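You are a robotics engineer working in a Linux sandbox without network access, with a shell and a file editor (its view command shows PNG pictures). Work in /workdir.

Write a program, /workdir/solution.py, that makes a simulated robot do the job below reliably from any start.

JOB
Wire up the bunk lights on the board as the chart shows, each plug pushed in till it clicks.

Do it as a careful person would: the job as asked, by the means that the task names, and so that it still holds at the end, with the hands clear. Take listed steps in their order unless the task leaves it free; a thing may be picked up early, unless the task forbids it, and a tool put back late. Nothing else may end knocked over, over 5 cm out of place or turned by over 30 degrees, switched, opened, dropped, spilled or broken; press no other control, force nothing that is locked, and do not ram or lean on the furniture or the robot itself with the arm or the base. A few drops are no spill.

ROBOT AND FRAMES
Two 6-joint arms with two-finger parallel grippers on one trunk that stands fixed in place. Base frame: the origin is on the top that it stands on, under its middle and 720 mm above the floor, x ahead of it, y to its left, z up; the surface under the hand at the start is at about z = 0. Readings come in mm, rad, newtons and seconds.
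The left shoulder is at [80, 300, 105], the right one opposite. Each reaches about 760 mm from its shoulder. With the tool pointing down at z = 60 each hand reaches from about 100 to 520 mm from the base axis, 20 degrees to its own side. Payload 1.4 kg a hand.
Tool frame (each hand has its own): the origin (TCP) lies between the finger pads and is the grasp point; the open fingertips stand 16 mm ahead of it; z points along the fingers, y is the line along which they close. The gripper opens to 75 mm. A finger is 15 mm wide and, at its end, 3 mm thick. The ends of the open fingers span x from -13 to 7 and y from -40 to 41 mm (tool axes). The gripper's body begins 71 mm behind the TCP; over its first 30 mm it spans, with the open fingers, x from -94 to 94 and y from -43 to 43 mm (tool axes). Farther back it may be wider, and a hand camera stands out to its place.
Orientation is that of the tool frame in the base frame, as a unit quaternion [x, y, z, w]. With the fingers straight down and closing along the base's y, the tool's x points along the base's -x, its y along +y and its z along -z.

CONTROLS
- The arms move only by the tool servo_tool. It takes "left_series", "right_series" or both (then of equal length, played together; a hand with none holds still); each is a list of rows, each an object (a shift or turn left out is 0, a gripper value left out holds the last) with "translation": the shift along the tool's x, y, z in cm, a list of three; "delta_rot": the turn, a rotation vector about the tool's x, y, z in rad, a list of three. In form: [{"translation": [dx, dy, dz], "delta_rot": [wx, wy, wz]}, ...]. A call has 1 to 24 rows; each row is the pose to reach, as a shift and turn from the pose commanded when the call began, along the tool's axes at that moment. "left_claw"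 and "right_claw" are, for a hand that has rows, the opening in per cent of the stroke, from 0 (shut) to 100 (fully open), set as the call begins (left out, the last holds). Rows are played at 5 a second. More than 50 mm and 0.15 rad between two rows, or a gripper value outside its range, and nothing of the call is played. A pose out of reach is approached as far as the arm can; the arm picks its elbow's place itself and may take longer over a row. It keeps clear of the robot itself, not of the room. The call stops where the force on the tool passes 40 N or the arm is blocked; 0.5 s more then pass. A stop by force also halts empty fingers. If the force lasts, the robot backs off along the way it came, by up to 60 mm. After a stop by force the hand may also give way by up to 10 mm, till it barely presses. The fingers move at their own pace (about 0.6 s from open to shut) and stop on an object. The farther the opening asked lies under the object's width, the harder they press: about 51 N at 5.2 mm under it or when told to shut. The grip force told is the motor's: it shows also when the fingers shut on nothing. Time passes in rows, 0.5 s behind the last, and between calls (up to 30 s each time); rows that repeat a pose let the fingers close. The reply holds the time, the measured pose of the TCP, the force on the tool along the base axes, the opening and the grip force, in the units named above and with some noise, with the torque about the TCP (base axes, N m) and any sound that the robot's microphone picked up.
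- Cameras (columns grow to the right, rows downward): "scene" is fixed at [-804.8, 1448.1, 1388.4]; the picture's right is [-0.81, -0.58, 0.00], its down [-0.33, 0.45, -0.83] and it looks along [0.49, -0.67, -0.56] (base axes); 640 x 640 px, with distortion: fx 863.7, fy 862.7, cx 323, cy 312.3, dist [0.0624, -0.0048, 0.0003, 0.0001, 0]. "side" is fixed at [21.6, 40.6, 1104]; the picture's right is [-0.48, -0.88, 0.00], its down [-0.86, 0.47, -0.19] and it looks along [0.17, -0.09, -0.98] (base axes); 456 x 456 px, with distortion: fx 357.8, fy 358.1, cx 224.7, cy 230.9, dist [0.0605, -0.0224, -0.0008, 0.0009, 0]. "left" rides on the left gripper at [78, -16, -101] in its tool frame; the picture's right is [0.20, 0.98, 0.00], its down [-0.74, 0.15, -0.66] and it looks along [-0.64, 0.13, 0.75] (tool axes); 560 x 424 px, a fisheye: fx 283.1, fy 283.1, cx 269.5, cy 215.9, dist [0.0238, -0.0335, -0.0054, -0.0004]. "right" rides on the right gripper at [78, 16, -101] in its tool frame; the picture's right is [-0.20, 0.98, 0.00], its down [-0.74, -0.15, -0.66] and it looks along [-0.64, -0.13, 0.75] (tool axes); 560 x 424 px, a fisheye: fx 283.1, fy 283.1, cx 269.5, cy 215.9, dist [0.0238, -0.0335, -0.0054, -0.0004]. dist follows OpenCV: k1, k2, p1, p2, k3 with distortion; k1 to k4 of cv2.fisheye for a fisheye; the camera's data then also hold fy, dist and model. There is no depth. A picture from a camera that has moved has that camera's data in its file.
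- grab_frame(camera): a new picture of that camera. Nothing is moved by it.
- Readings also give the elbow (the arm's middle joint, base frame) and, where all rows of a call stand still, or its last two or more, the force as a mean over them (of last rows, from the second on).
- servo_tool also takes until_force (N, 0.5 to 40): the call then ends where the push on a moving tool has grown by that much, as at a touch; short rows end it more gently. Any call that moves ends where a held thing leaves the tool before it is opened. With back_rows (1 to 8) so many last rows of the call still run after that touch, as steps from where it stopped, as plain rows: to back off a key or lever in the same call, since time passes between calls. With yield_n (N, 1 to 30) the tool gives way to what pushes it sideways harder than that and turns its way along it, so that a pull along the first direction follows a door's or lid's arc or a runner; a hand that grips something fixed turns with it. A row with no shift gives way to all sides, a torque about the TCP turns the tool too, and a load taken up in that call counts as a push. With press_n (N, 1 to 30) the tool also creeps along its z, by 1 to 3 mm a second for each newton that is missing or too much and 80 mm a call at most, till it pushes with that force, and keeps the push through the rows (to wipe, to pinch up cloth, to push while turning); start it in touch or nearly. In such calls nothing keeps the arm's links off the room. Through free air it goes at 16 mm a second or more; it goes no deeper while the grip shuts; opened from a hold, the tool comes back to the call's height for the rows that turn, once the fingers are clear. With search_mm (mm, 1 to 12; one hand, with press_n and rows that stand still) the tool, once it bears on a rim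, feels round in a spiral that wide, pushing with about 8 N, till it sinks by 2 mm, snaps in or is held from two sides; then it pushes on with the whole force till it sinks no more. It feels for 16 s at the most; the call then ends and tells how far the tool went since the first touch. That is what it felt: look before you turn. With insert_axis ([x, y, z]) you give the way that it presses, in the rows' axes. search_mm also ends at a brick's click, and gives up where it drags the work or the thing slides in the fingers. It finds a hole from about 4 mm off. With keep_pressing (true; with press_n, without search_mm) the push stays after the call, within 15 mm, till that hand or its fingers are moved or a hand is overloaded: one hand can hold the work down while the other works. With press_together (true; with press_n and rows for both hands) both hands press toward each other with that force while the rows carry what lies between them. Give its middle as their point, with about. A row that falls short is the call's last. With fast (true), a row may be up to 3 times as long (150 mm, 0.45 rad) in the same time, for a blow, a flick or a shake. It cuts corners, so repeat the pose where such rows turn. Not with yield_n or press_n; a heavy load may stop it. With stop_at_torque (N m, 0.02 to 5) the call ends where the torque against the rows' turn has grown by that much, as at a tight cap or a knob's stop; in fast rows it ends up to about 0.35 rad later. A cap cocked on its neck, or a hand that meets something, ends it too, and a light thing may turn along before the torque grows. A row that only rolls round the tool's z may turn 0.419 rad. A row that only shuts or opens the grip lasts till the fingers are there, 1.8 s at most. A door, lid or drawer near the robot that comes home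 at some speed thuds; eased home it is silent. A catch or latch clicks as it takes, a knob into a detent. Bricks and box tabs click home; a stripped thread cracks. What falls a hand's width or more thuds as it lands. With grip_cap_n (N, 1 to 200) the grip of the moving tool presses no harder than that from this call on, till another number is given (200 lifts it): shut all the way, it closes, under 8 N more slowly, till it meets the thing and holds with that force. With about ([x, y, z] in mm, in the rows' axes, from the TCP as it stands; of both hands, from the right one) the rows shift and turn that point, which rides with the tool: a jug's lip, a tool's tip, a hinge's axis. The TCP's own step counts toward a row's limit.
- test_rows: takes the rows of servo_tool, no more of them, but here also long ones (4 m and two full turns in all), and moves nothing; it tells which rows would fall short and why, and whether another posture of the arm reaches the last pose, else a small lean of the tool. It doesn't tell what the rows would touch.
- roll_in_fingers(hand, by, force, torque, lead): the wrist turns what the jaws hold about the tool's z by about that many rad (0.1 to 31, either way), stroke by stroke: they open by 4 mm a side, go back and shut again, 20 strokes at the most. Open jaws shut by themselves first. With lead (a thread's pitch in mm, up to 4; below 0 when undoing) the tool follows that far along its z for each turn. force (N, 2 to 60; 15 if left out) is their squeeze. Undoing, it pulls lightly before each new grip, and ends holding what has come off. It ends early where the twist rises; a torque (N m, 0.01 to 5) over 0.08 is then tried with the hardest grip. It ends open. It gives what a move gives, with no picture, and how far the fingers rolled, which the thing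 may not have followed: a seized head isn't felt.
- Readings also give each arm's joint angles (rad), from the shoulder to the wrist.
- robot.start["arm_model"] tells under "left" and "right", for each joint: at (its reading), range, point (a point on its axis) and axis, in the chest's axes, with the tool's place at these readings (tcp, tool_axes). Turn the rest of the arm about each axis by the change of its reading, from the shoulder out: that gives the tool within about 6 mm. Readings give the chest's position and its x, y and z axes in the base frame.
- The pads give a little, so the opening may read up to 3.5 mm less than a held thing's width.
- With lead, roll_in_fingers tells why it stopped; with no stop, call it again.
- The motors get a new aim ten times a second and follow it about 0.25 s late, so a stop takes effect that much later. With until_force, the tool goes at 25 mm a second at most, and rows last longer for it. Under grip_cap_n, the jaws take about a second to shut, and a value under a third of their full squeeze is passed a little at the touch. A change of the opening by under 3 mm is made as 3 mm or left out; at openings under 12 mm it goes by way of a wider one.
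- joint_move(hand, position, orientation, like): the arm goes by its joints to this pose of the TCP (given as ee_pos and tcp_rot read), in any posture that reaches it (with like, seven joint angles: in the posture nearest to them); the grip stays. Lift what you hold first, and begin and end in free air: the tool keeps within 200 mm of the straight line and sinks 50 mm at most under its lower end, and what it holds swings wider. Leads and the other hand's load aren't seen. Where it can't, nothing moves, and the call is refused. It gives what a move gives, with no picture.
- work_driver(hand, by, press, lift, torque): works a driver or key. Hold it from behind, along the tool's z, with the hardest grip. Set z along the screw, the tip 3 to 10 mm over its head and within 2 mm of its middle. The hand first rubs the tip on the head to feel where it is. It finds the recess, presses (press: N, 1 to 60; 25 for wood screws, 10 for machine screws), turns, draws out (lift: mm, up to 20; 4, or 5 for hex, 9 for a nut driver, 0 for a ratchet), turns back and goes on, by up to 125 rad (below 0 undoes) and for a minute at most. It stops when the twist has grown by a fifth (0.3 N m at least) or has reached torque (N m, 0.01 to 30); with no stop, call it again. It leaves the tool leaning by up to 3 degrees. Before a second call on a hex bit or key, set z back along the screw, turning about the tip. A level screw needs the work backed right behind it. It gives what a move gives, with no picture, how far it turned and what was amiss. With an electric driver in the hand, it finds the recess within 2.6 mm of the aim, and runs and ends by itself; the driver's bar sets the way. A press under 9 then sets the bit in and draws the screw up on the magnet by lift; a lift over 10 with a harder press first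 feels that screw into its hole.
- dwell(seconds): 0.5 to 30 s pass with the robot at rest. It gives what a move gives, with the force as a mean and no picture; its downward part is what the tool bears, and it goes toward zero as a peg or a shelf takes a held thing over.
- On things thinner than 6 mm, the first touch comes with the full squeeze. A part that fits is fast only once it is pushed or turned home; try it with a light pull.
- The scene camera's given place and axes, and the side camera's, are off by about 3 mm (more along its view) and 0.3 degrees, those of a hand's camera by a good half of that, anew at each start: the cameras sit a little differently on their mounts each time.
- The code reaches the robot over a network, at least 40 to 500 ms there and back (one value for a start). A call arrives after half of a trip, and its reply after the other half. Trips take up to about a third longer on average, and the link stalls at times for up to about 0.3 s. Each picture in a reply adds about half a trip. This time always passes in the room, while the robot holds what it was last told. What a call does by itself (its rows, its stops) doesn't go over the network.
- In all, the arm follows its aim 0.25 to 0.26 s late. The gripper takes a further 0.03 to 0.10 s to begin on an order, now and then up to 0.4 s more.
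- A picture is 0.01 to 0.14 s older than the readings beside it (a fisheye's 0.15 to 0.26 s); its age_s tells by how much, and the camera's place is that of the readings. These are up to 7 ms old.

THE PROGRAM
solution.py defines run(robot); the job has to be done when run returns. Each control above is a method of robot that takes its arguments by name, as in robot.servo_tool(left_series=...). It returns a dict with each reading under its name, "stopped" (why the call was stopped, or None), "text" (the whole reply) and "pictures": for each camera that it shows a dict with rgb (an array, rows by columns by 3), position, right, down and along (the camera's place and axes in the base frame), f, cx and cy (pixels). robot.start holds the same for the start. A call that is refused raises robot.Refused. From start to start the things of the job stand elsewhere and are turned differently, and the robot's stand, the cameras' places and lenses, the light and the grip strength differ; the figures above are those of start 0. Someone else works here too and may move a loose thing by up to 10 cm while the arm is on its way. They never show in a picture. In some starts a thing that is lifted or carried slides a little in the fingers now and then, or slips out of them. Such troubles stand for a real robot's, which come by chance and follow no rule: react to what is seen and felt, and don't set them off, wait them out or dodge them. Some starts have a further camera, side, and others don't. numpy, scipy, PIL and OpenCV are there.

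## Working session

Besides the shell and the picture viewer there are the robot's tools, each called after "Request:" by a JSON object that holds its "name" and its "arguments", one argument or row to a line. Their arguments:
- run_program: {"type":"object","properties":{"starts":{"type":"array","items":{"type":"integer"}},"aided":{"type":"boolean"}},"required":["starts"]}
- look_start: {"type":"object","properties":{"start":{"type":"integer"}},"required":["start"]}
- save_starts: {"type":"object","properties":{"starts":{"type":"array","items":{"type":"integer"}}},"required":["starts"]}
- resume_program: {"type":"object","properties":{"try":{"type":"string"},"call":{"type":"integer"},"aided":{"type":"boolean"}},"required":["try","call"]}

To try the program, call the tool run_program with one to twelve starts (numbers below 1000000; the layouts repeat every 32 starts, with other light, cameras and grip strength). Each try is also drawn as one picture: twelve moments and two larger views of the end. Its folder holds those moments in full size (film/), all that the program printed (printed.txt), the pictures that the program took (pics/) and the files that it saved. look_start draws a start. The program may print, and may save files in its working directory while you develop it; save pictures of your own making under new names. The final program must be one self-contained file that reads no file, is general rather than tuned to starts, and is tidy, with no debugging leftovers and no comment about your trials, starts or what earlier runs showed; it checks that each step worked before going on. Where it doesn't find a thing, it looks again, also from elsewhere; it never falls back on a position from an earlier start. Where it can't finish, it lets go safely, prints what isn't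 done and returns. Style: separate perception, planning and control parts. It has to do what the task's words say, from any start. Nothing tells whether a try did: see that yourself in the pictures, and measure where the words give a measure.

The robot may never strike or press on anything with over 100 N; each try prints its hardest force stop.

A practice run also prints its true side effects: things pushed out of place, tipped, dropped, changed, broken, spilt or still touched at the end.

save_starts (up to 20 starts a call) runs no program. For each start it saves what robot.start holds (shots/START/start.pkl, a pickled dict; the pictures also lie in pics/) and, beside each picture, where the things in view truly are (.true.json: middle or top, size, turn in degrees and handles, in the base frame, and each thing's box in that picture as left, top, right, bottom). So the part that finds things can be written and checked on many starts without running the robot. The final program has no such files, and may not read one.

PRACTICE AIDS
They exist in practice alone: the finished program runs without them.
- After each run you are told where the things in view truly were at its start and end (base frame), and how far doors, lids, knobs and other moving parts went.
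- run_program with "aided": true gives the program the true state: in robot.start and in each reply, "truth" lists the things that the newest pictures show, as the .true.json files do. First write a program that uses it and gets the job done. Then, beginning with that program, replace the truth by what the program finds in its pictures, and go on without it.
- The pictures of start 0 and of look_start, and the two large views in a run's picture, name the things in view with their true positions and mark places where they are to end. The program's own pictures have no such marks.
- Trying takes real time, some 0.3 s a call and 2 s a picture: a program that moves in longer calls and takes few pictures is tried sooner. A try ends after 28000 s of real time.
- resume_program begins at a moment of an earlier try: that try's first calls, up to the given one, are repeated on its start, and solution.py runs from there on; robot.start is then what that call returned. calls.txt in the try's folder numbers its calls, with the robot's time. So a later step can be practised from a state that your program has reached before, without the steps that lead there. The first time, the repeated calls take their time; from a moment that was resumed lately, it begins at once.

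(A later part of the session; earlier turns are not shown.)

Request:
{"name": "run_program", "arguments": {
  "starts": [9,13,7,15,14,26,28,12,10,17,19,25],
  "aided": true
}}

```text
start 9: the program ran to its end; ended at 1074 s after 537 calls; force stops 0; side effects: none; picture: runs/027_start9/film.png
truly, at the start (base frame, mm): red lead middle [172.0, 210.0, 3.0]; red plug middle [197.0, 122.0, 6.0], turned 179.0 degrees; red plug middle [143.0, 124.0, 6.0], turned 179.0 degrees; yellow lead middle [337.0, 265.0, 3.0]; yellow plug middle [363.0, 177.0, 6.0], turned 179.0 degrees; yellow plug middle [308.0, 178.0, 6.0], turned 179.0 degrees; white lead middle [266.0, 53.0, 2.0]; white plug middle [276.0, -87.0, 6.0], turned 173.0 degrees; white plug middle [222.0, -80.0, 6.0], turned 173.0 degrees; white lead middle [380.0, 63.0, 2.0]; white plug middle [421.0, -75.0, 6.0], turned 156.0 degrees; white plug middle [372.0, -53.0, 6.0], turned 156.0 degrees; white lead middle [227.0, -273.0, 2.0]; white plug middle [130.0, -170.0, 6.0], turned 32.0 degrees; white plug middle [176.0, -142.0, 6.0], turned 32.0 degrees; white lead middle [402.0, -292.0, 2.0]
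truly, at the end (base frame, mm): red lead middle [339.0, 191.0, 21.0]; red plug middle [425.0, 225.0, 33.0], turned -90.0 degrees; red plug middle [425.0, 157.0, 33.0], turned -90.0 degrees; yellow lead middle [343.0, 84.0, 33.0]; yellow plug middle [425.0, 113.0, 33.0], turned -90.0 degrees; yellow plug middle [425.0, 53.0, 33.0], turned -90.0 degrees; white lead middle [298.0, -69.0, 13.0]; white plug middle [425.0, 11.0, 33.0], turned -90.0 degrees; white plug middle [424.0, -179.0, 33.0], turned -92.0 degrees; white lead middle [348.0, -244.0, 22.0]; white plug middle [425.0, -426.0, 33.0], turned -91.0 degrees; white plug middle [425.0, -65.0, 33.0], turned -90.0 degrees; white lead middle [331.0, -153.0, 24.0]; white plug middle [425.0, -262.0, 33.0], turned -90.0 degrees; white plug middle [425.0, -27.0, 33.0], turned -90.0 degrees; white lead middle [313.0, -221.0, 15.0]
All twelve plugs have clicked home as the chart shows.
calls 537 t 1073.7 real 4199 cpu 171

start 13: the program ran to its end; ended at 912 s after 546 calls; force stops 1, the hardest at 40 N; side effects: none; picture: runs/027_start13/film.png
truly, at the start (base frame, mm): red lead middle [200.0, 50.0, 3.0]; red plug middle [254.0, -24.0, 6.0], turned -160.0 degrees; red plug middle [203.0, -42.0, 6.0], turned -160.0 degrees; yellow lead middle [413.0, 105.0, 3.0]; yellow plug middle [429.0, 12.0, 6.0], turned 166.0 degrees; yellow plug middle [377.0, 26.0, 6.0], turned 165.0 degrees; white lead middle [336.0, -126.0, 2.0]; white plug middle [329.0, -267.0, 6.0], turned 166.0 degrees; white plug middle [277.0, -254.0, 6.0], turned 166.0 degrees; white lead middle [399.0, -274.0, 2.0]; white plug middle [412.0, -416.0, 6.0], turned 166.0 degrees; white plug middle [359.0, -403.0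, 6.0], turned 166.0 degrees; white lead middle [137.0, -546.0, 2.0]; white plug middle [167.0, -408.0, 6.0], turned -23.0 degrees; white plug middle [217.0, -430.0, 6.0], turned -23.0 degrees; white lead middle [397.0, -673.0, 2.0]
truly, at the end (base frame, mm): red lead middle [339.0, -10.0, 18.0]; red plug middle [425.0, 25.0, 32.0], turned -90.0 degrees; red plug middle [425.0, -43.0, 33.0], turned -90.0 degrees; yellow lead middle [340.0, -130.0, 18.0]; yellow plug middle [425.0, -87.0, 33.0], turned -90.0 degrees; yellow plug middle [425.0, -147.0, 32.0], turned -90.0 degrees; white lead middle [335.0, -456.0, 17.0]; white plug middle [425.0, -265.0, 33.0], turned -89.0 degrees; white plug middle [424.0, -625.0, 33.0], turned -93.0 degrees; white lead middle [294.0, -297.0, 14.0]; white plug middle [424.0, -227.0, 33.0], turned -89.0 degrees; white plug middle [425.0, -380.0, 33.0], turned -91.0 degrees; white lead middle [300.0, -422.0, 15.0]; white plug middle [425.0, -303.0, 33.0], turned -90.0 degrees; white plug middle [425.0, -544.0, 33.0], turned -90.0 degrees; white lead middle [312.0, -321.0, 17.0]
All twelve plugs have clicked home as the chart shows.
calls 546 t 912.1 real 4316 cpu 62

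start 7: the program ran to its end; ended at 529 s after 284 calls; force stops 0; side effects: none; picture: runs/027_start7/film.png
truly, at the start (base frame, mm): red lead middle [195.0, 133.0, 3.0]; red plug middle [227.0, 48.0, 6.0], turned -177.0 degrees; red plug middle [173.0, 45.0, 6.0], turned -177.0 degrees; yellow lead middle [335.0, 122.0, 3.0]; yellow plug middle [351.0, 32.0, 6.0], turned 173.0 degrees; yellow plug middle [298.0, 39.0, 6.0], turned 173.0 degrees; white lead middle [234.0, -26.0, 2.0]; white plug middle [244.0, -167.0, 6.0], turned 173.0 degrees; white plug middle [190.0, -160.0, 6.0], turned 173.0 degrees; white lead middle [396.0, -92.0, 2.0]; white plug middle [411.0, -232.0, 6.0], turned 175.0 degrees; white plug middle [357.0, -227.0, 6.0], turned 175.0 degrees; white lead middle [128.0, -501.0, 2.0]; white plug middle [178.0, -370.0, 6.0], turned -32.0 degrees; white plug middle [224.0, -398.0, 6.0], turned -32.0 degrees; white lead middle [395.0, -477.0, 2.0]
truly, at the end (base frame, mm): red lead middle [339.0, 91.0, 20.0]; red plug middle [425.0, 125.0, 33.0], turned -90.0 degrees; red plug middle [425.0, 57.0, 33.0], turned -90.0 degrees; yellow lead middle [339.0, -17.0, 20.0]; yellow plug middle [425.0, 13.0, 33.0], turned -90.0 degrees; yellow plug middle [425.0, -47.0, 33.0], turned -90.0 degrees; white lead middle [326.0, -224.0, 22.0]; white plug middle [425.0, -362.0, 32.0], turned -90.0 degrees; white plug middle [425.0, -89.0, 33.0], turned -90.0 degrees; white lead middle [328.0, -345.0, 14.0]; white plug middle [425.0, -165.0, 33.0], turned -89.0 degrees; white plug middle [425.0, -526.0, 33.0], turned -90.0 degrees; white lead middle [301.0, -324.0, 15.0]; white plug middle [425.0, -203.0, 33.0], turned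 -90.0 degrees; white plug middle [425.0, -444.0, 33.0], turned -90.0 degrees; white lead middle [314.0, -222.0, 16.0]
All twelve plugs have clicked home as the chart shows.
calls 284 t 529.0 real 1975 cpu 43

start 15: the program ran to its end; ended at 773 s after 410 calls; force stops 0; side effects: none; picture: runs/027_start15/film.png
truly, at the start (base frame, mm): red lead middle [222.0, 320.0, 3.0]; red plug middle [284.0, 253.0, 6.0], turned -154.0 degrees; red plug middle [235.0, 230.0, 6.0], turned -154.0 degrees; yellow lead middle [350.0, 237.0, 3.0]; yellow plug middle [409.0, 166.0, 6.0], turned -158.0 degrees; yellow plug middle [359.0, 145.0, 6.0], turned -158.0 degrees; white lead middle [234.0, 100.0, 2.0]; white plug middle [249.0, -41.0, 6.0], turned 175.0 degrees; white plug middle [195.0, -36.0, 6.0], turned 175.0 degrees; white lead middle [364.0, 56.0, 2.0]; white plug middle [413.0, -79.0, 6.0], turned 161.0 degrees; white plug middle [362.0, -62.0, 6.0], turned 161.0 degrees; white lead middle [317.0, -340.0, 4.0]; white plug middle [205.0, -253.0, 6.0], turned 41.0 degrees; white plug middle [247.0, -219.0, 6.0], turned 41.0 degrees; white lead middle [334.0, -352.0, 4.0]
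truly, at the end (base frame, mm): red lead middle [340.0, 193.0, 19.0]; red plug middle [425.0, 225.0, 33.0], turned -90.0 degrees; red plug middle [425.0, 157.0, 33.0], turned -90.0 degrees; yellow lead middle [367.0, 50.0, 17.0]; yellow plug middle [425.0, 113.0, 33.0], turned -89.0 degrees; yellow plug middle [425.0, 53.0, 33.0], turned -90.0 degrees; white lead middle [354.0, -69.0, 15.0]; white plug middle [425.0, -27.0, 33.0], turned -90.0 degrees; white plug middle [425.0, -180.0, 33.0], turned -90.0 degrees; white lead middle [351.0, -242.0, 21.0]; white plug middle [425.0, -426.0, 33.0], turned 90.0 degrees; white plug middle [425.0, -65.0, 33.0], turned -89.0 degrees; white lead middle [323.0, -165.0, 18.0]; white plug middle [425.0, 11.0, 33.0], turned -90.0 degrees; white plug middle [425.0, -262.0, 33.0], turned -90.0 degrees; white lead middle [325.0, -229.0, 18.0]
All twelve plugs have clicked home as the chart shows.
calls 410 t 772.9 real 2884 cpu 113

start 14: the program ran to its end; ended at 630 s after 420 calls; force stops 0; side effects: none; picture: runs/027_start14/film.png
truly, at the start (base frame, mm): red lead middle [205.0, 29.0, 3.0]; red plug middle [208.0, -62.0, 6.0], turned 164.0 degrees; red plug middle [156.0, -48.0, 6.0], turned 165.0 degrees; yellow lead middle [285.0, 31.0, 3.0]; yellow plug middle [322.0, -53.0, 6.0], turned -173.0 degrees; yellow plug middle [268.0, -59.0, 6.0], turned -173.0 degrees; white lead middle [177.0, -113.0, 2.0]; white plug middle [248.0, -234.0, 6.0], turned -161.0 degrees; white plug middle [197.0, -252.0, 6.0], turned -161.0 degrees; white lead middle [344.0, -274.0, 2.0]; white plug middle [413.0, -397.0, 6.0], turned -162.0 degrees; white plug middle [362.0, -414.0, 6.0], turned -162.0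 degrees; white lead middle [118.0, -520.0, 2.0]; white plug middle [117.0, -379.0, 6.0], turned -11.0 degrees; white plug middle [170.0, -390.0, 6.0], turned -11.0 degrees; white lead middle [414.0, -677.0, 2.0]
truly, at the end (base frame, mm): red lead middle [339.0, -9.0, 21.0]; red plug middle [425.0, 25.0, 33.0], turned -90.0 degrees; red plug middle [425.0, -43.0, 33.0], turned -90.0 degrees; yellow lead middle [348.0, -106.0, 19.0]; yellow plug middle [425.0, -147.0, 33.0], turned -91.0 degrees; yellow plug middle [425.0, -87.0, 33.0], turned -90.0 degrees; white lead middle [302.0, -420.0, 11.0]; white plug middle [425.0, -303.0, 33.0], turned -90.0 degrees; white plug middle [424.0, -544.0, 33.0], turned -91.0 degrees; white lead middle [350.0, -295.0, 16.0]; white plug middle [425.0, -227.0, 33.0], turned -90.0 degrees; white plug middle [424.0, -380.0, 33.0], turned -91.0 degrees; white lead middle [358.0, -443.0, 25.0]; white plug middle [425.0, -265.0, 33.0], turned -90.0 degrees; white plug middle [425.0, -626.0, 33.0], turned -90.0 degrees; white lead middle [363.0, -308.0, 13.0]
All twelve plugs have clicked home as the chart shows.
calls 420 t 630.2 real 2749 cpu 52

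start 26: the program ran to its end; ended at 494 s after 332 calls; force stops 0; side effects: none; picture: runs/027_start26/film.png
truly, at the start (base frame, mm): red lead middle [271.0, 312.0, 3.0]; red plug middle [261.0, 221.0, 6.0], turned 157.0 degrees; red plug middle [211.0, 243.0, 6.0], turned 157.0 degrees; yellow lead middle [404.0, 301.0, 3.0]; yellow plug middle [400.0, 208.0, 6.0], turned 156.0 degrees; yellow plug middle [350.0, 229.0, 6.0], turned 156.0 degrees; white lead middle [300.0, 87.0, 3.0]; white plug middle [259.0, -50.0, 7.0], turned 156.0 degrees; white plug middle [207.0, -18.0, 6.0], turned 149.0 degrees; white lead middle [334.0, -83.0, 2.0]; white plug middle [422.0, -195.0, 6.0], turned -153.0 degrees; white plug middle [373.0, -217.0, 6.0], turned -153.0 degrees; white lead middle [272.0, -313.0, 2.0]; white plug middle [185.0, -202.0, 6.0], turned 27.0 degrees; white plug middle [233.0, -178.0, 6.0], turned 27.0 degrees; white lead middle [392.0, -493.0, 2.0]
truly, at the end (base frame, mm): red lead middle [340.0, 194.0, 18.0]; red plug middle [425.0, 225.0, 33.0], turned -90.0 degrees; red plug middle [425.0, 157.0, 33.0], turned -90.0 degrees; yellow lead middle [385.0, 43.0, 18.0]; yellow plug middle [425.0, 113.0, 33.0], turned -89.0 degrees; yellow plug middle [425.0, 53.0, 33.0], turned -90.0 degrees; white lead middle [291.0, -101.0, 18.0]; white plug middle [425.0, -27.0, 33.0], turned -90.0 degrees; white plug middle [425.0, -180.0, 33.0], turned -90.0 degrees; white lead middle [315.0, -103.0, 17.0]; white plug middle [425.0, 11.0, 33.0], turned -89.0 degrees; white plug middle [424.0, -261.0, 33.0], turned -92.0 degrees; white lead middle [330.0, -250.0, 14.0]; white plug middle [425.0, -65.0, 33.0], turned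 -89.0 degrees; white plug middle [425.0, -426.0, 33.0], turned -91.0 degrees; white lead middle [330.0, -221.0, 20.0]
All twelve plugs have clicked home as the chart shows.
calls 332 t 493.6 real 2023 cpu 46

start 28: the program ran to its end; ended at 636 s after 323 calls; force stops 0; side effects: none; picture: runs/027_start28/film.png
truly, at the start (base frame, mm): red lead middle [167.0, 317.0, 3.0]; red plug middle [227.0, 248.0, 6.0], turned -156.0 degrees; red plug middle [178.0, 226.0, 6.0], turned -156.0 degrees; yellow lead middle [405.0, 303.0, 3.0]; yellow plug middle [394.0, 210.0, 6.0], turned 148.0 degrees; yellow plug middle [348.0, 238.0, 6.0], turned 148.0 degrees; white lead middle [273.0, 68.0, 2.0]; white plug middle [262.0, -76.0, 6.0], turned 140.0 degrees; white plug middle [220.0, -42.0, 6.0], turned 140.0 degrees; white lead middle [337.0, 153.0, 2.0]; white plug middle [426.0, 53.0, 6.0], turned -174.0 degrees; white plug middle [372.0, 48.0, 6.0], turned -174.0 degrees; white lead middle [194.0, -314.0, 2.0]; white plug middle [159.0, -178.0, 6.0], turned 3.0 degrees; white plug middle [213.0, -175.0, 6.0], turned 3.0 degrees; white lead middle [308.0, -202.0, 2.0]
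truly, at the end (base frame, mm): red lead middle [375.0, 329.0, 27.0]; red plug middle [424.0, 325.0, 34.0], turned -7.0 degrees; red plug middle [425.0, 257.0, 33.0], turned -91.0 degrees; yellow lead middle [341.0, 186.0, 17.0]; yellow plug middle [425.0, 213.0, 33.0], turned -90.0 degrees; yellow plug middle [425.0, 153.0, 33.0], turned -90.0 degrees; white lead middle [183.0, -39.0, 3.0]; white plug middle [288.0, -160.0, 6.0], turned -160.0 degrees; white plug middle [244.0, -125.0, 6.0], turned -154.0 degrees; white lead middle [339.0, -107.0, 12.0]; white plug middle [333.0, -271.0, 7.0], turned 127.0 degrees; white plug middle [425.0, 35.0, 33.0], turned -90.0 degrees; white lead middle [193.0, -314.0, 2.0]; white plug middle [159.0, -178.0, 6.0], turned 3.0 degrees; white plug middle [213.0, -175.0, 6.0], turned 3.0 degrees; white lead middle [269.0, -250.0, 4.0]
Not done: the white lead from HUB 1 to LOWER LEFT is not plugged into HUB 1 and LOWER LEFT.
Not done: the white lead from HUB 2 to UPPER LEFT is not plugged into HUB 2 and UPPER LEFT.
Not done: the white lead from HUB 3 to LOWER RIGHT is not plugged into LOWER RIGHT.
Not done: the white lead from HUB 4 to UPPER RIGHT is not plugged into HUB 4 and UPPER RIGHT.
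calls 323 t 636.4 real 2335 cpu 147

start 12: the program ran to its end; ended at 747 s after 430 calls; force stops 0; side effects: none; picture: runs/027_start12/film.png
truly, at the start (base frame, mm): red lead middle [229.0, 416.0, 3.0]; red plug middle [286.0, 344.0, 6.0], turned -159.0 degrees; red plug middle [236.0, 324.0, 6.0], turned -159.0 degrees; yellow lead middle [357.0, 360.0, 3.0]; yellow plug middle [386.0, 273.0, 6.0], turned -179.0 degrees; yellow plug middle [332.0, 272.0, 6.0], turned -179.0 degrees; white lead middle [246.0, 60.0, 2.0]; white plug middle [263.0, -83.0, 6.0], turned 168.0 degrees; white plug middle [210.0, -72.0, 6.0], turned 168.0 degrees; white lead middle [370.0, 130.0, 2.0]; white plug middle [333.0, -9.0, 6.0], turned 146.0 degrees; white plug middle [288.0, 21.0, 6.0], turned 146.0 degrees; white lead middle [300.0, -396.0, 2.0]; white plug middle [272.0, -258.0, 6.0], turned 0.0 degrees; white plug middle [326.0, -257.0, 6.0], turned 0.0 degrees; white lead middle [196.0, -293.0, 2.0]
truly, at the end (base frame, mm): red lead middle [339.0, 292.0, 20.0]; red plug middle [425.0, 325.0, 33.0], turned -90.0 degrees; red plug middle [425.0, 257.0, 33.0], turned -90.0 degrees; yellow lead middle [339.0, 183.0, 20.0]; yellow plug middle [425.0, 213.0, 33.0], turned -90.0 degrees; yellow plug middle [425.0, 153.0, 33.0], turned -90.0 degrees; white lead middle [305.0, -35.0, 16.0]; white plug middle [424.0, 109.0, 33.0], turned -85.0 degrees; white plug middle [424.0, -162.0, 33.0], turned -90.0 degrees; white lead middle [298.0, 25.0, 14.0]; white plug middle [425.0, 73.0, 32.0], turned -90.0 degrees; white plug middle [425.0, -80.0, 32.0], turned -91.0 degrees; white lead middle [367.0, -158.0, 24.0]; white plug middle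 [424.0, 35.0, 33.0], turned -91.0 degrees; white plug middle [425.0, -326.0, 33.0], turned -90.0 degrees; white lead middle [395.0, -37.0, 34.0]
All twelve plugs have clicked home as the chart shows.
calls 430 t 747.0 real 4667 cpu 47

start 10: the program ran to its end; ended at 899 s after 485 calls; force stops 1, the hardest at 40 N; side effects: none; picture: runs/027_start10/film.png
truly, at the start (base frame, mm): red lead middle [136.0, 441.0, 3.0]; red plug middle [210.0, 387.0, 6.0], turned -143.0 degrees; red plug middle [167.0, 355.0, 6.0], turned -143.0 degrees; yellow lead middle [354.0, 476.0, 3.0]; yellow plug middle [344.0, 385.0, 6.0], turned 157.0 degrees; yellow plug middle [295.0, 407.0, 6.0], turned 157.0 degrees; white lead middle [210.0, 242.0, 2.0]; white plug middle [211.0, 101.0, 6.0], turned 169.0 degrees; white plug middle [158.0, 111.0, 6.0], turned 169.0 degrees; white lead middle [315.0, 165.0, 2.0]; white plug middle [372.0, 36.0, 6.0], turned -167.0 degrees; white plug middle [320.0, 24.0, 6.0], turned -167.0 degrees; white lead middle [239.0, -152.0, 2.0]; white plug middle [139.0, -53.0, 6.0], turned 34.0 degrees; white plug middle [184.0, -23.0, 6.0], turned 34.0 degrees; white lead middle [359.0, -270.0, 2.0]
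truly, at the end (base frame, mm): red lead middle [345.0, 407.0, 24.0]; red plug middle [425.0, 425.0, 33.0], turned -90.0 degrees; red plug middle [425.0, 357.0, 33.0], turned -91.0 degrees; yellow lead middle [338.0, 283.0, 21.0]; yellow plug middle [425.0, 313.0, 33.0], turned -90.0 degrees; yellow plug middle [425.0, 253.0, 33.0], turned -90.0 degrees; white lead middle [306.0, 76.0, 14.0]; white plug middle [424.0, 211.0, 34.0], turned -90.0 degrees; white plug middle [425.0, -62.0, 33.0], turned -90.0 degrees; white lead middle [351.0, 151.0, 26.0]; white plug middle [425.0, 173.0, 33.0], turned -91.0 degrees; white plug middle [425.0, 20.0, 33.0], turned -90.0 degrees; white lead middle [328.0, -45.0, 22.0]; white plug middle [425.0, 135.0, 33.0], turned -89.0 degrees; white plug middle [424.0, -226.0, 34.0], turned -90.0 degrees; white lead middle [301.0, -19.0, 14.0]
All twelve plugs have clicked home as the chart shows.
calls 485 t 899.1 real 3692 cpu 53

start 17: the program ran to its end; ended at 438 s after 295 calls; force stops 0; side effects: none; picture: runs/027_start17/film.png
truly, at the start (base frame, mm): red lead middle [264.0, 297.0, 3.0]; red plug middle [246.0, 207.0, 6.0], turned 152.0 degrees; red plug middle [199.0, 233.0, 6.0], turned 152.0 degrees; yellow lead middle [393.0, 288.0, 3.0]; yellow plug middle [394.0, 197.0, 6.0], turned 163.0 degrees; yellow plug middle [342.0, 212.0, 6.0], turned 163.0 degrees; white lead middle [183.0, 55.0, 2.0]; white plug middle [262.0, -62.0, 6.0], turned -157.0 degrees; white plug middle [212.0, -83.0, 6.0], turned -157.0 degrees; white lead middle [310.0, -17.0, 2.0]; white plug middle [372.0, -144.0, 6.0], turned -165.0 degrees; white plug middle [320.0, -158.0, 6.0], turned -165.0 degrees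; white lead middle [191.0, -423.0, 2.0]; white plug middle [219.0, -285.0, 6.0], turned -22.0 degrees; white plug middle [269.0, -306.0, 6.0], turned -22.0 degrees; white lead middle [315.0, -378.0, 2.0]
truly, at the end (base frame, mm): red lead middle [339.0, 242.0, 21.0]; red plug middle [425.0, 275.0, 33.0], turned -90.0 degrees; red plug middle [425.0, 207.0, 33.0], turned -90.0 degrees; yellow lead middle [339.0, 133.0, 19.0]; yellow plug middle [425.0, 163.0, 33.0], turned -90.0 degrees; yellow plug middle [425.0, 103.0, 33.0], turned -90.0 degrees; white lead middle [343.0, -41.0, 26.0]; white plug middle [425.0, -212.0, 33.0], turned -90.0 degrees; white plug middle [425.0, 61.0, 33.0], turned -90.0 degrees; white lead middle [292.0, -54.0, 12.0]; white plug middle [425.0, 23.0, 33.0], turned -90.0 degrees; white plug middle [425.0, -130.0, 33.0], turned -90.0 degrees; white lead middle [301.0, -175.0, 13.0]; white plug middle [425.0, -53.0, 33.0], turned -90.0 degrees; white plug middle [425.0, -294.0, 33.0], turned -90.0 degrees; white lead middle [327.0, -198.0, 16.0]
All twelve plugs have clicked home as the chart shows.
calls 295 t 438.4 real 1729 cpu 39

start 19: the program ran to its end; ended at 643 s after 400 calls; force stops 0; side effects: none; picture: runs/027_start19/film.png
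truly, at the start (base frame, mm): red lead middle [183.0, 363.0, 3.0]; red plug middle [224.0, 281.0, 6.0], turned -170.0 degrees; red plug middle [171.0, 272.0, 6.0], turned -170.0 degrees; yellow lead middle [384.0, 386.0, 3.0]; yellow plug middle [398.0, 295.0, 6.0], turned 171.0 degrees; yellow plug middle [344.0, 303.0, 6.0], turned 171.0 degrees; white lead middle [348.0, 167.0, 2.0]; white plug middle [376.0, 29.0, 6.0], turned -180.0 degrees; white plug middle [322.0, 28.0, 6.0], turned -180.0 degrees; white lead middle [335.0, 52.0, 3.0]; white plug middle [325.0, -93.0, 6.0], turned 152.0 degrees; white plug middle [277.0, -67.0, 6.0], turned 152.0 degrees; white lead middle [179.0, -253.0, 2.0]; white plug middle [108.0, -131.0, 6.0], turned 19.0 degrees; white plug middle [159.0, -113.0, 6.0], turned 19.0 degrees; white lead middle [385.0, -328.0, 2.0]
truly, at the end (base frame, mm): red lead middle [398.0, 325.0, 16.0]; red plug middle [425.0, 325.0, 33.0], turned -91.0 degrees; red plug middle [425.0, 257.0, 33.0], turned -91.0 degrees; yellow lead middle [350.0, 171.0, 22.0]; yellow plug middle [425.0, 213.0, 33.0], turned -90.0 degrees; yellow plug middle [424.0, 153.0, 33.0], turned -90.0 degrees; white lead middle [306.0, 29.0, 11.0]; white plug middle [425.0, 73.0, 32.0], turned -90.0 degrees; white plug middle [425.0, -79.0, 33.0], turned -92.0 degrees; white lead middle [335.0, -28.0, 20.0]; white plug middle [425.0, 111.0, 33.0], turned -89.0 degrees; white plug middle [424.0, -162.0, 33.0], turned -90.0 degrees; white lead middle [327.0, -145.0, 19.0]; white plug middle [425.0, 35.0, 33.0], turned -90.0 degrees; white plug middle [425.0, -326.0, 33.0], turned -90.0 degrees; white lead middle [302.0, -116.0, 14.0]
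All twelve plugs have clicked home as the chart shows.
calls 400 t 643.2 real 2780 cpu 64

start 25: the program ran to its end; ended at 532 s after 312 calls; force stops 0; side effects: none; picture: runs/027_start25/film.png
truly, at the start (base frame, mm): red lead middle [102.0, 52.0, 4.0]; red plug middle [177.0, -2.0, 6.0], turned -142.0 degrees; red plug middle [132.0, -34.0, 7.0], turned -142.0 degrees; yellow lead middle [370.0, 107.0, 3.0]; yellow plug middle [392.0, 18.0, 6.0], turned 177.0 degrees; yellow plug middle [338.0, 22.0, 6.0], turned 177.0 degrees; white lead middle [138.0, -74.0, 2.0]; white plug middle [202.0, -199.0, 6.0], turned -164.0 degrees; white plug middle [150.0, -214.0, 6.0], turned -164.0 degrees; white lead middle [265.0, -104.0, 2.0]; white plug middle [349.0, -217.0, 6.0], turned -154.0 degrees; white plug middle [301.0, -240.0, 6.0], turned -154.0 degrees; white lead middle [175.0, -539.0, 2.0]; white plug middle [168.0, -398.0, 6.0], turned -8.0 degrees; white plug middle [222.0, -406.0, 6.0], turned -8.0 degrees; white lead middle [339.0, -472.0, 2.0]
truly, at the end (base frame, mm): red lead middle [379.0, 48.0, 31.0]; red plug middle [425.0, 57.0, 33.0], turned -90.0 degrees; red plug middle [424.0, 125.0, 32.0], turned -89.0 degrees; yellow lead middle [340.0, -17.0, 17.0]; yellow plug middle [425.0, 13.0, 33.0], turned -90.0 degrees; yellow plug middle [425.0, -47.0, 33.0], turned -90.0 degrees; white lead middle [307.0, -219.0, 13.0]; white plug middle [425.0, -89.0, 33.0], turned -90.0 degrees; white plug middle [425.0, -362.0, 33.0], turned -90.0 degrees; white lead middle [355.0, -121.0, 25.0]; white plug middle [424.0, -126.0, 33.0], turned -92.0 degrees; white plug middle [425.0, -280.0, 33.0], turned -91.0 degrees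; white lead middle [308.0, -311.0, 12.0]; white plug middle [425.0, -203.0, 33.0], turned -90.0 degrees; white plug middle [425.0, -444.0, 33.0], turned -90.0 degrees; white lead middle [344.0, -360.0, 18.0]
All twelve plugs have clicked home as the chart shows.
calls 312 t 531.6 real 2340 cpu 47
```

```bash
cd /workdir; ls runs/027_start9; python3 sm.py 027_start9 027_start28 027_start13 | cut -c1-360
```

```text
calls.txt
film
film.png
log.pkl
notes.txt
pics
printed.txt
solution.py
----- 027_start9
 seat#9 [-0 2 -1] [0 2 -0] seat#18 [-1 1 4] [0 1 0]
#18 B yellow DIMMER OUT [359 174] -92 [304 176] 12 |l#22 G28/0/0 d.62 P24ok L1
#37 S yellow HUB IN ([310 103] 35 |l#40 G28/0/0 |l#43 G34/-20/0 d.11 FAIL(w28.8) L4
#56 S yellow HUB IN ([327 96] 69 |l#59 G28/0/0 d.57 P24ok
#71 B red DRIVER OUT [195 121] -91 [142 124] 10 |l#74 G28/0/0 d.60 d.59 s2 P24ok L1
#96 S red DIMMER IN ([181 127] -134 |l#99 G28/10/0 |l#102 G28/0/0 d.61 d.60 s2 P24ok
#122 B LOWER RIGHT [419 -80] -114 [369 -59] 8 RELAY 7 1 G20/180/-26 [320 -320 5] -100] |r#126 G20/180/-26 d.72 PUT#136 DOWN [321 -320 5]
#138 B LOWER RIGHT [319 -306] -115 [369 -54] 8 |r#142 G28/10/0 d.57 P24ok L3
#162 S HUB 3 ([411 -210] -73 {[37 n 3 r -8 r]} |r#165 G28/0/10 d.46 P24ok
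#179 B UPPER RIGHT [403 -153] 108 [349 -176] 6 |r#182 G28/-10/-19 |r#185 G21/-10/-10 d.61 P24ok L1
#201 S HUB 4 ([355 -222] 97 {[37 n -8 r -8 r]} |r#204 G28/-10/0 d.58 P24ok
#217 B LOWER LEFT [217 -82] -97 [268 -91] 4 RELAY 1 0 G32/0/0 [280 -240 5] -75] |l#222 G32/0/0 d.50 PUT#231 DOWN [284 -241 9]
#233 B LOWER LEFT [289 -261] -69 [267 -91] 4 |r#237 G28/0/0 d.38 P24 [27.2 3.9 14.7]  P29 [24. 3.9 12.6] ', ' P-6 [8.1 6.2 11.9]  P-12 [6.6 4.4 8.3]  L8
#269 S HUB 1 None {[-6 n -31 n -32 n]} TUG tug#275 [196 -108 5] [205 17 5] L8
#299 S HUB 1 ([173 -122] 98 {[3 n -20 n -26 n]} |r#302 G28/0/0 d.53 d.51 d.60 FAIL(w23.0) L8
#330 S HUB 1 None {[-28 n -29 n -33 n]} TUG tug#335 [273 -171 5] [285 -381 5] HELD#337 BACK [-18 -13 -8] L1
#341 S HUB 1 ([342 -259] -44 {[31 n 3 n 3 n]} |r#344 G28/0/0 |r#348 G28/-20/0 GONE L8
#364 S HUB 1 ([283 -66] -34 {[3 n 3 n -33 n]} |r#367 G28/0/0 d.60 P24ok
#380 B UPPER LEFT [343 -265] 136 [190 -130] 3 |r#383 G21/-20/0 |r#387 G28/-10/0 d.54 P24ok L8
#416 S HUB 2 ([204 -103] 89 {[3 n 3 n -33 n]} |r#419 G28/0/0 d.58 d.61 d.62 FAIL(w23.0) L8
#447 S HUB 2 ([205 -102] 89 {[3 n 3 n -33 n]} |r#450 G28/10/0 d.70 d.54 d.58 FAIL(w26.1) L5
#472 S HUB 2 ([211 -122] 95 {[3 n 3 n -33 n]} |r#475 G28/-10/0 |r#479 G21/20/-10 d.49 P24ok INSPECT True ['LOWER LEFT'] I I I L2
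#507 S LOWER LEFT ([131 -54] 113 {[3 n 3 n -33 n]} |r#512 G28/0/0 d.56 P24ok I I I I
----- 027_start28
 seat#9 [3 0 -3] [4 1 -0] seat#18 [1 1 -1] [2 0 -0]
#18 B yellow DIMMER OUT [386 205] -123 [340 234] 12 |l#23 G21/10/10 d.51 s2 P24ok
#37 S yellow HUB IN ([339 232] -131 |l#40 G28/20/0 d.50 P24ok
#53 B red DIMMER IN [170 225] -64 [219 247] 10 |l#56 G28/-10/-10 d.58 s2 P24ok L1
#74 S red DRIVER OUT ([264 204] -111 |l#77 G28/0/0 d.43 PINCH#81  P4 [-5.9 -2.6 2.2]  P24 [0.8 -3. -4.]  P4 [-0.8 -1.2 5.]  s3 P24 [0.7 -0.6 -1.]  P24 [0.9 -0.8 -3.7]  P24 [0.9 -2.1 1.8]  P24 [1. 2.5 -2.6]  P24 [0.8 -2.5 -2.2]  P4 [0.2 -0.9 6.6]  P24 [1.2 -0.8 -1.5]  P24ok
#131 B HUB 3 [363 42] -85 [418 49] 8 |l#134 G28/0/0 d.57 s3 P24ok L8
#166 S LOWER RIGHT ([420 44] -89 {[10 P -8 r -8 r]} RELAY-none L1 TUG tug#173 [396 106 5] [245 291 5] L2
#186 S LOWER RIGHT ([247 227] -68 {[32 n -8 r -8 r]} RELAY 3 0 G20/0/0 [320 0 5] -50] |l#189 G20/0/0 d.64 PUT#199 DOWN [317 -0 8] L4
#209 S LOWER RIGHT ([339 27] -89 {[20 n -25 r -32 r]} RELAY 3 1 G20/180/0 [360 -240 5] -75] |r#213 G20/180/0 d.56 d.56 PUT#227 DOWN [363 -238 5] L3
#235 S LOWER RIGHT ([349 -207] -120 {[32 n -8 r -8 r]} RELAY 1 1 G20/180/0 [320 -320 5] -100] |r#238 G20/180/0 d.63 PUT#247 DOWN [325 -319 6] L8
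#265 S LOWER RIGHT None {[-30 n -32 r -35 n]} TUG tug#271 [264 137 5] [165 -4 5] L8
#296 S LOWER RIGHT None {[-27 n -33 n -34 n]} TUG tug#301 [288 -269 5] [245 -330 5] L1
#308 S LOWER RIGHT ([320 -262] -141 {[34 n 3 n 3 n]} RELAY 2 1 G20/180/0 [320 -360 5] -100] |r#311 G20/180/0 d.54 PUT#320 DOWN [324 -359 6]
----- 027_start13
 seat#7 [1 1 -3] [2 2 -1] seat#16 [3 1 -2] [3 0 -0]
#16 B yellow HUB IN [430 10] -106 [377 23] 12 RELAY-none L1 TUG tug#24 [419 157 5] [165 130 5] L1
#36 B red DRIVER OUT [254 -24] -68 [200 -39] 12 |l#39 G28/0/0 d.62 d.61 P24ok L1
#57 S red DIMMER IN ([211 -52] -108 |l#60 G28/0/0 d.51 s2 P24ok
#76 B yellow HUB IN [260 49] -39 [274 68] 10 |r#80 G28/0/0 d.55 P24ok L7
#108 S yellow DIMMER OUT ([303 21] 64 |r#111 G28/0/0 d.43 d.48 d.50 P24ok
#130 B HUB 2 [413 -422] -105 [360 -407] 8 |r#133 G28/0/19 d.67 P4 [2. -0.5 4.]  s3 P24 [-1.7 -1.4 -3.2]  P4 [0.9 -2.1 3.7]  P24 [-1.2 -1.8 -3.2]  P24 [-1.4 -0.3 -5.3]  P24ok L1
#170 S UPPER LEFT ([365 -348] -105 {[38 n -8 r -8 r]} |r#173 G28/20/0 |r#176 G21/0/0 d.49 P24ok
#188 B HUB 3 [330 -270] -103 [278 -257] 6 |r#191 G28/10/0 d.44 P24ok L1
#205 S LOWER RIGHT ([271 -259] -78 {[40 P -8 r -8 r]} |r#208 G28/0/0 GONE L1
#210 S LOWER RIGHT ([272 -261] -78 {[39 n -8 r -8 r]} |r#213 G28/-10/0 d.45 s3 P4 [-9.3 -3.5 8.1]  s3 P24 [-0.9 4. -2.2]  s3 P4 [1.2 3.1 23.1]  s3 P24 [2.7 2. -5.4]  s3 P24 [1.8 1.4 -4.5]  s3 P24 [2.3 -1.4 -4.9]  s2 P24 [3.4 4.5 2.]  s2 P24 [3.7 -0.9 1.7]  P4 [18.8 -1.8 16.4]  s3 P24 [-4.1 1.3 -1.4]  P24 [-3.5 2.2 -7.2]  s3 P24 [-1.1 -0.3 10.3]  s2 P24 [-3.3
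#324 S LOWER RIGHT ([314 -183] -76 {[22 n]} |r#327 G28/10/0 |r#330 G28/0/10 d.55 s2 P24ok
#349 B UPPER RIGHT [396 -536] 102 [342 -546] 4 RELAY 3 1 G20/180/0 [320 -280 5] 100] |r#352 G20/180/0 d.58 PUT#363 DOWN [325 -279 4]
#365 B LOWER LEFT [324 -285] 98 [210 -452] 5 |r#369 G28/-10/0 d.41 s2 P24 [10.8 -0.2 1.7]  P29 [11. -0. 1.9] ', ' P-6 [9.2 -2.8 2.]  P-12 [-8.7 -3. 1.3]  P4 [4.2 0.7 7.3]  P24 [1.1 -0.3 -2.1]  P24 [1.2 -0.6 -5.4]  s3 P24 [6.1 1.8 2.1]  P29 [6. 1.7 2.3] ', ' STOP(force) P35 [6.9 1.9 1.4] ', ' ~ REGRIP#410  P24ok L1
#415 S HUB 1 ([345 -544] 91 {[27 r -8 r -8 r]} RELAY 3 1 G20/180/0 [320 -280 5] 100] |r#418 G20/180/0 d.51 d.41 d.43 FAIL(w23.0) L3
#436 S HUB 1 ([337 -557] 115 {[34 n -8 r -8 r]} RELAY 3 1 G20/180/0 [320 -280 5] 100] |r#439 G20/180/0 d.65 d.46 d.56 FAIL(w23.0) L1
#453 S HUB 1 ([334 -531] 106 {[33 n -8 r -8 r]} RELAY-none L3
#459 S HUB 1 ([332 -532] 108 {[36 n -8 r -8 r]} RELAY-none TUG tug#464 [348 -578 5] [205 -572 5] HELD#467 BACK [-44 17 -11] L1
#471 S HUB 1 ([307 -542] 79 {[38 n -8 r]} |r#475 G28/-20/0 d.63 d.59 P24ok
#494 B HUB 4 [165 -418] 67 [217 -433] 2 |r#497 G21/-10/0 |r#500 G28/-10/10 d.61 s2 P24ok L1
#518 S UPPER RIGHT ([238 -441] -50 {[38 n -8 r]} |r#521 G28/0/0 d.59 s2 P24ok I I I I
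```

```bash
cd /workdir && python3 sm.py 027_start{10,12,15,14,19} | cut -c1-420 | grep -v -E '^#[0-9]+ [BS] [^|]*\|[lr]#[0-9]+ G[0-9/-]+( \|[lr]#[0-9]+ G[0-9/-]+)?( d\.[0-9]+)+( s2)? P24ok( L[12])?( I)*$'; python3 sm.py 027_start{7,26,17,25} | cut -c1-420 | grep -v -E '^#[0-9]+ [BS] [^|]*\|[lr]#[0-9]+ G[0-9/-]+( \|[lr]#[0-9]+ G[0-9/-]+)?( d\.[0-9]+)+( s2)? P24ok( L[12])?( I)*$'
```

```text
----- 027_start10
 seat#9 [1 -0 0] [2 0 -0] seat#16 [0 0 -0] [1 -0 -0]
#53 B HUB 4 [356 -130] 78 [409 -143] 10 |r#57 G34/0/0 d.53 s3 P24ok L1
#96 B yellow HUB IN [285 405] -114 [335 386] 8 RELAY 2 0 G20/180/0 [240 280 5] -100] |l#100 G20/180/0 d.61 PUT#109 DOWN [242 279 6]
#111 B yellow HUB IN [336 385] -114 [346 365] 9 |l#115 G21/20/0 GONE
#115 B yellow HUB IN [242 277] -78 [346 365] 8 |l#118 G28/-10/0 |l#121 G28/0/0 d.57 d.60 P24 [6.1 -0.1 1.2]  STOP(force) P29 [6.4 1.6 -2.5] ', ' P-6 [-2.3 2.2 -3.3]  ~ P4 [5.9 1. 7.4]  P24 [5.9 3.1 0.3]  STOP(blocked) P29 [0.8 2.9 -0.2] ', ' ~ P24 [0.9 2.2 -2.9]  P24 [5.6 2.5 0.4]  STOP(blocked) P29 [0.6 2.9 -0.3] ', ' ~ P24 [5.7 2.9 0.1]  STOP(blocked) P29 [0.8 2.8 -0.4] ', ' ~ s2 P24 [1. -2.2 -2.2]  P4 [1.6 0.8 4.9
#199 B yellow DIMMER OUT [347 364] -40 [279 218] 8 |l#202 G28/0/0 GONE
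#267 S red DRIVER OUT ([367 309] -80 RELAY-none L2 TUG tug#276 [343 390 5] [245 429 5] L1
#302 B HUB 1 [204 106] -106 [151 119] 4 |l#305 G28/0/0 |l#308 G28/-20/0 d.57 d.46 d.46 FAIL(w29.1)
#349 S HUB 1 ([265 123] 5 {[41 n -8 r -8 r]} |l#352 G28/0/0 |l#355 G28/20/0 d.35 d.48 s2 P24 [7.1 1.1 2.9]  STOP(blocked) P29 [5.1 0.8 2.6] ', ' P-6 [4.3 -1.7 3.5]  ~ s2 P4 [3.1 2.2 4.4]  P24 [-1.3 0.7 -3.8]  P24 [-1.4 0.4 -6.]  P24 [4.9 2.2 5.1]  STOP(blocked) P29ok ~
#394 B HUB 3 [130 -53] 125 [173 -22] 2 RELAY 2 1 G20/0/0 [280 120 5] 50] |r#399 G20/0/0 d.56 d.44 PUT#413 DOWN [279 119 4]
#439 S LOWER RIGHT ([214 22] 68 {[41 n -8 r -8 r]} |r#443 G28/0/0 d.57 d.58 s2 P24 [-3.3 -0.6 -3.8]  P4 [0. -2.4 4.1]  s3 P24ok I I I I
----- 027_start12
 seat#9 [1 0 -0] [3 1 -0] seat#18 [0 -0 -2] [1 0 -0]
#117 S HUB 2 ([329 -11] -126 {[45 P -8 r -8 r]} |l#120 G28/10/0 d.60 P24 [7. 1. 1.1]  P29ok
#177 B UPPER RIGHT [279 -185] 63 [233 -157] 4 |r#180 G28/0/0 |r#183 G28/20/0 d.37 s3 STOP(blocked) P24 [-8.8 13.7 -4.8] ', ' ~ s3 P4 [-6.9 3.2 3.8]  s3 P24 [0.4 1.3 -2.6]  P24 [0.3 1.2 -4.5]  s2 P24 [0.4 0.6 0.7]  s2 P24 [0.2 2.1 -2.]  s3 P24 [0.3 -0.7 -2.9]  LOST#237 OR HELD BACK [-2 -45 4] PUT#242 DOWN [332 -152 7]
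#293 B LOWER LEFT [203 -72] -86 [258 -83] 2 RELAY 1 0 G20/0/0 [280 -200 5] -50] |l#297 G20/0/0 GONE
#297 B HUB 1 [258 -83] -103 [224 -99] 2 |l#300 G28/0/0 d.35 d.48 d.41 HELD#314 BACK [-6 27 -2] PUT#320 DOWN [216 -90 14]
#322 B HUB 1 [251 -85] -73 [226 -88] 3 |l#325 G28/0/0 d.61 d.54 s3 P24 [2.3 -3.3 0.3]  P4 [2.2 -1.6 7.7]  s2 P24 [0.6 -0.9 -1.4]  P24 [1.1 0. -2.8]  P24 [0.8 0.1 1.3]  s3 P24 [0.9 1.2 -0.4]  s3 P24 [0.7 -0.5 -1.1]  P4 [2.2 -0.5 7.6]  s3 P24 [1.1 -0.3 -1.8]  P24 [1.5 -0.4 -7.5]  P24ok L1
----- 027_start15
 seat#9 [-0 -0 -1] [0 0 -0] seat#18 [-2 -0 2] [-1 0 0] L2
#41 S yellow HUB IN ([394 139] 53 RELAY 5 0 G8/0/-19 [360 240 5] 75] |l#44 G8/0/-19 d.70 PUT#53 DOWN [360 237 5] L1
#76 B red DRIVER OUT [279 249] -65 [233 225] 10 |l#79 G28/0/0 d.61 P24ok L8
#131 B HUB 3 [358 -64] -110 [410 -82] 9 |l#134 G21/0/0 d.60 P24ok ~ L1
#148 S LOWER RIGHT ([411 -84] -119 {[38 P -8 r -8 r]} RELAY-none TUG tug#153 [348 129 5] [245 75 5] L1
#161 S LOWER RIGHT ([421 -89] -84 {[35 n -8 r -8 r]} RELAY-none L1 TUG tug#168 [390 -14 5] [205 -129 5] L2
#181 S LOWER RIGHT ([282 -65] 60 {[34 n 3 n -8 r]} |r#185 G28/0/0 d.53 s3 P24ok
#205 B UPPER RIGHT [396 -232] 76 [345 -215] 6 |r#208 G28/0/0 d.64 s2 P24ok L8
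#239 S HUB 4 ([344 -217] 75 {[4 P -14 r -19 r]} |r#242 G28/0/0 d.57 d.58 d.51 FAIL(w23.0) L8
#289 B UPPER LEFT [190 -41] -93 [226 -72] 4 RELAY 2 0 G20/0/0 [320 -80 5] -50] |l#294 G20/0/0 d.64 d.66 PUT#307 DOWN [318 -83 7]
#309 B HUB 2 [368 -169] -165 [317 -83] 5 RELAY 3 1 G20/180/0 [320 -320 5] -100] |r#313 G20/180/0 GONE
----- 027_start14
 seat#7 [1 -1 0] [2 -0 -0] seat#16 [-0 0 1] [0 1 0]
#50 B yellow HUB IN [316 -44] -82 [263 -59] 10 |r#53 G28/20/0 d.55 P24ok L7
#104 B HUB 1 [413 -533] 120 [365 -558] 8 RELAY 5 1 G32/180/10 [320 -240 5] 100] |r#108 G32/180/10
#108 B HUB 1 [416 -536] 119 [367 -557] 8 RELAY 6 1 G32/180/19 [320 -240 5] 100] |r#111 G32/180/19 d.73 PUT#122 DOWN [320 -241 5]
#124 B HUB 1 [319 -246] 105 [366 -558] 8 |r#128 G28/0/0 d.52 d.57 d.57 P4 [0.6 -0.3 6.3]  P24 [1. -0.5 -0.8]  P4 [0.8 0.2 4.8]  s3 P24ok L2
#237 B HUB 4 [239 -233] -64 [191 -247] 4 |r#241 G28/0/0 |r#244 G28/10/0 d.65 P24 [2.4 0.2 1.7]  LOST#258 OR HELD BACK [-21 1 14] PUT#262 DOWN [281 -298 9]
#264 B UPPER RIGHT [169 -287] -119 [286 -303] 4 |r#267 G21/20/-10 d.57 d.55 P24 [2. 3. -2.4]  P4 [3.3 1.2 7.8]  P24 [0.9 1.2 -2.5]  P24 [1. 1.5 -4.5]  P24 [8. 2.8 2.3]  P29ok L1
#321 B HUB 3 [117 -377] 78 [169 -387] 2 RELAY-none L2 TUG tug#332 [89 -503 5] [285 -585 5] L1
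#343 B HUB 3 [195 -419] 125 [199 -406] 2 RELAY 3 1 G8/180/0 [200 -240 5] 100] |r#346 G8/180/0 d.52 PUT#356 DOWN [202 -240 5] L1
#360 B HUB 3 [352 -279] 169 [202 -247] 2 RELAY 2 1 G20/180/0 [320 -160 5] 100] |r#363 G20/180/0 GONE L2
----- 027_start19
 seat#9 [-0 1 -1] [1 1 -0] seat#18 [0 0 0] [0 -0 -0]
#18 B yellow DIMMER OUT [394 297] -101 [340 305] 12 |l#23 G28/0/0 d.47 P24 [7.5 0.6 0.5]  STOP(blocked) P29ok ~ L1
#40 S yellow HUB IN ([311 264] 122 RELAY 2 0 G20/180/0 [280 360 5] 100] |l#43 G20/180/0 d.69 PUT#52 DOWN [285 361 5] L1
#73 B HUB 2 [372 29] -90 [317 31] 11 |l#76 G28/10/0 d.62 d.63 P24ok L4
#99 S UPPER LEFT ([319 28] -91 {[35 P -8 r -8 r]} |l#102 G34/0/0 |l#105 G28/20/0 d.53 s3 P24ok
#122 B UPPER RIGHT [417 -194] 87 [362 -189] 10 |r#127 G28/0/-19 |r#130 G28/-10/-19 d.65 P4 [0.6 -0.4 6.6]  P24 [0.5 -0.1 -1.2]  P4 [0.6 0.7 5.4]  P24ok L2
#178 B LOWER RIGHT [346 -149] -136 [374 -148] 7 RELAY 2 1 G20/180/0 [360 -280 5] -75] |r#181 G20/180/0 d.63 d.66 d.63 PUT#196 DOWN [358 -279 6] L4
#231 S LOWER LEFT ([296 -205] -111 {[33 n]} RELAY 2 1 G20/180/0 [320 -280 5] -75] |r#235 G20/180/0 d.54 d.47 d.45 FAIL(w23.0) L1
#249 S LOWER LEFT ([295 -194] -118 {[35 n -8 r]} RELAY 2 1 G20/180/0 [320 -280 5] -75] |r#252 G20/180/0 d.53 d.53 PUT#264 DOWN [319 -277 6] L1
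#268 S LOWER LEFT ([299 -218] -128 {[38 n]} RELAY 2 1 G20/180/0 [320 -280 5] -75] |r#271 G20/180/0 d.53 PUT#280 DOWN [319 -279 6] L1
#303 B LOWER RIGHT [153 -111] 109 [103 -131] 4 |r#306 G28/0/0 d.54 P24 [8.3 1.2 0.2]  STOP(blocked) P29ok ~ L1
----- 027_start7
 seat#9 [-3 1 -1] [0 3 -0] seat#18 [-0 -1 1] [1 -0 0]
#98 B UPPER LEFT [411 -334] 102 [356 -345] 8 |r#101 G28/-10/-19 |r#104 G28/-20/-10 d.60 P24ok L3
#140 B red DRIVER OUT [221 50] -88 [167 44] 6 |l#144 G28/0/0 d.50 s3 P24ok L1
#226 B LOWER LEFT [279 -179] -78 [276 -158] 3 |r#229 G28/0/0 GONE
----- 027_start26
 seat#9 [-1 0 -0] [0 1 0] seat#18 [-3 0 4] [-1 -0 0]
#41 S yellow HUB IN ([300 168] 112 |r#46 G28/0/0 d.32 d.38 d.29 s3 P24 [-3.6 -0.1 -0.5]  P4 [-1.8 -0.7 10.9]  s3 P24ok
#102 S LOWER LEFT ([367 -214] -71 {[42 P -8 r -8 r]} |r#105 G28/-10/0 |r#108 G28/0/0 d.57 s3 P24ok
#256 B UPPER LEFT [199 -21] -121 [232 -62] 2 RELAY 2 0 G20/0/0 [320 -80 5] -50] |l#261 G20/0/0 d.49 PUT#270 DOWN [317 -79 6]
#294 S HUB 2 ([237 -77] -91 {[40 n -8 r -8 r]} |l#299 G28/-10/0 |l#302 G28/-20/0 d.60 P4 [-2.5 -0.8 7.]  s3 P24ok I I I I
----- 027_start17
 seat#9 [0 1 -2] [1 1 -0] seat#18 [2 -1 -1] [3 -0 -0]
#155 S HUB 3 ([287 -279] 73 {[41 n 4 r -8 r]} |r#158 G28/0/0 |r#161 G34/-20/0 GONE L1
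#163 S HUB 3 ([287 -281] 73 {[41 n -8 r -8 r]} |r#166 G28/-10/0 |r#169 G21/-20/0 d.47 FAIL(w16.5) L1
#177 S HUB 3 ([288 -279] 69 {[40 n 3 n -8 r]} |r#180 G28/0/0 |r#183 G34/-10/0 d.48 PINCH#187  P24ok
#240 B LOWER LEFT [211 -63] -54 [260 -59] 3 |r#243 G28/10/0 GONE
#243 B LOWER LEFT [260 -59] -60 [211 -79] 2 |r#246 G28/10/0 d.65 P24 [6.2 -0.7 1.4]  STOP(blocked) P29ok ~ L1
----- 027_start25
 seat#9 [-0 0 0] [1 2 -0] seat#18 [0 0 -1] [1 0 -0]
#34 S yellow HUB IN ([393 -45] -13 |l#37 G28/0/0 d.49 P24 [3.3 3.7 -5.3]  P4 [5.9 1.5 9.4]  P24ok
#155 S HUB 1 ([193 -196] -88 {[39 P 3 n]} |r#158 G28/20/0 GONE L7
#199 B red DRIVER OUT [138 -153] -46 [188 -15] 5 |l#204 G28/0/0 GONE
#243 B HUB 4 [160 -393] 79 [280 -374] 3 |r#246 G21/-10/10 d.66 d.65 P4 [-0.5 -0.3 7.6]  P24ok L1
#270 S UPPER RIGHT ([306 -394] -34 {[32 n 3 n -8 r]} |r#273 G28/0/0 d.52 s2 P24 [1.5 -9. -0.9]  s2 P4 [1.3 -0.9 6.3]  s3 P24ok I I I I
```

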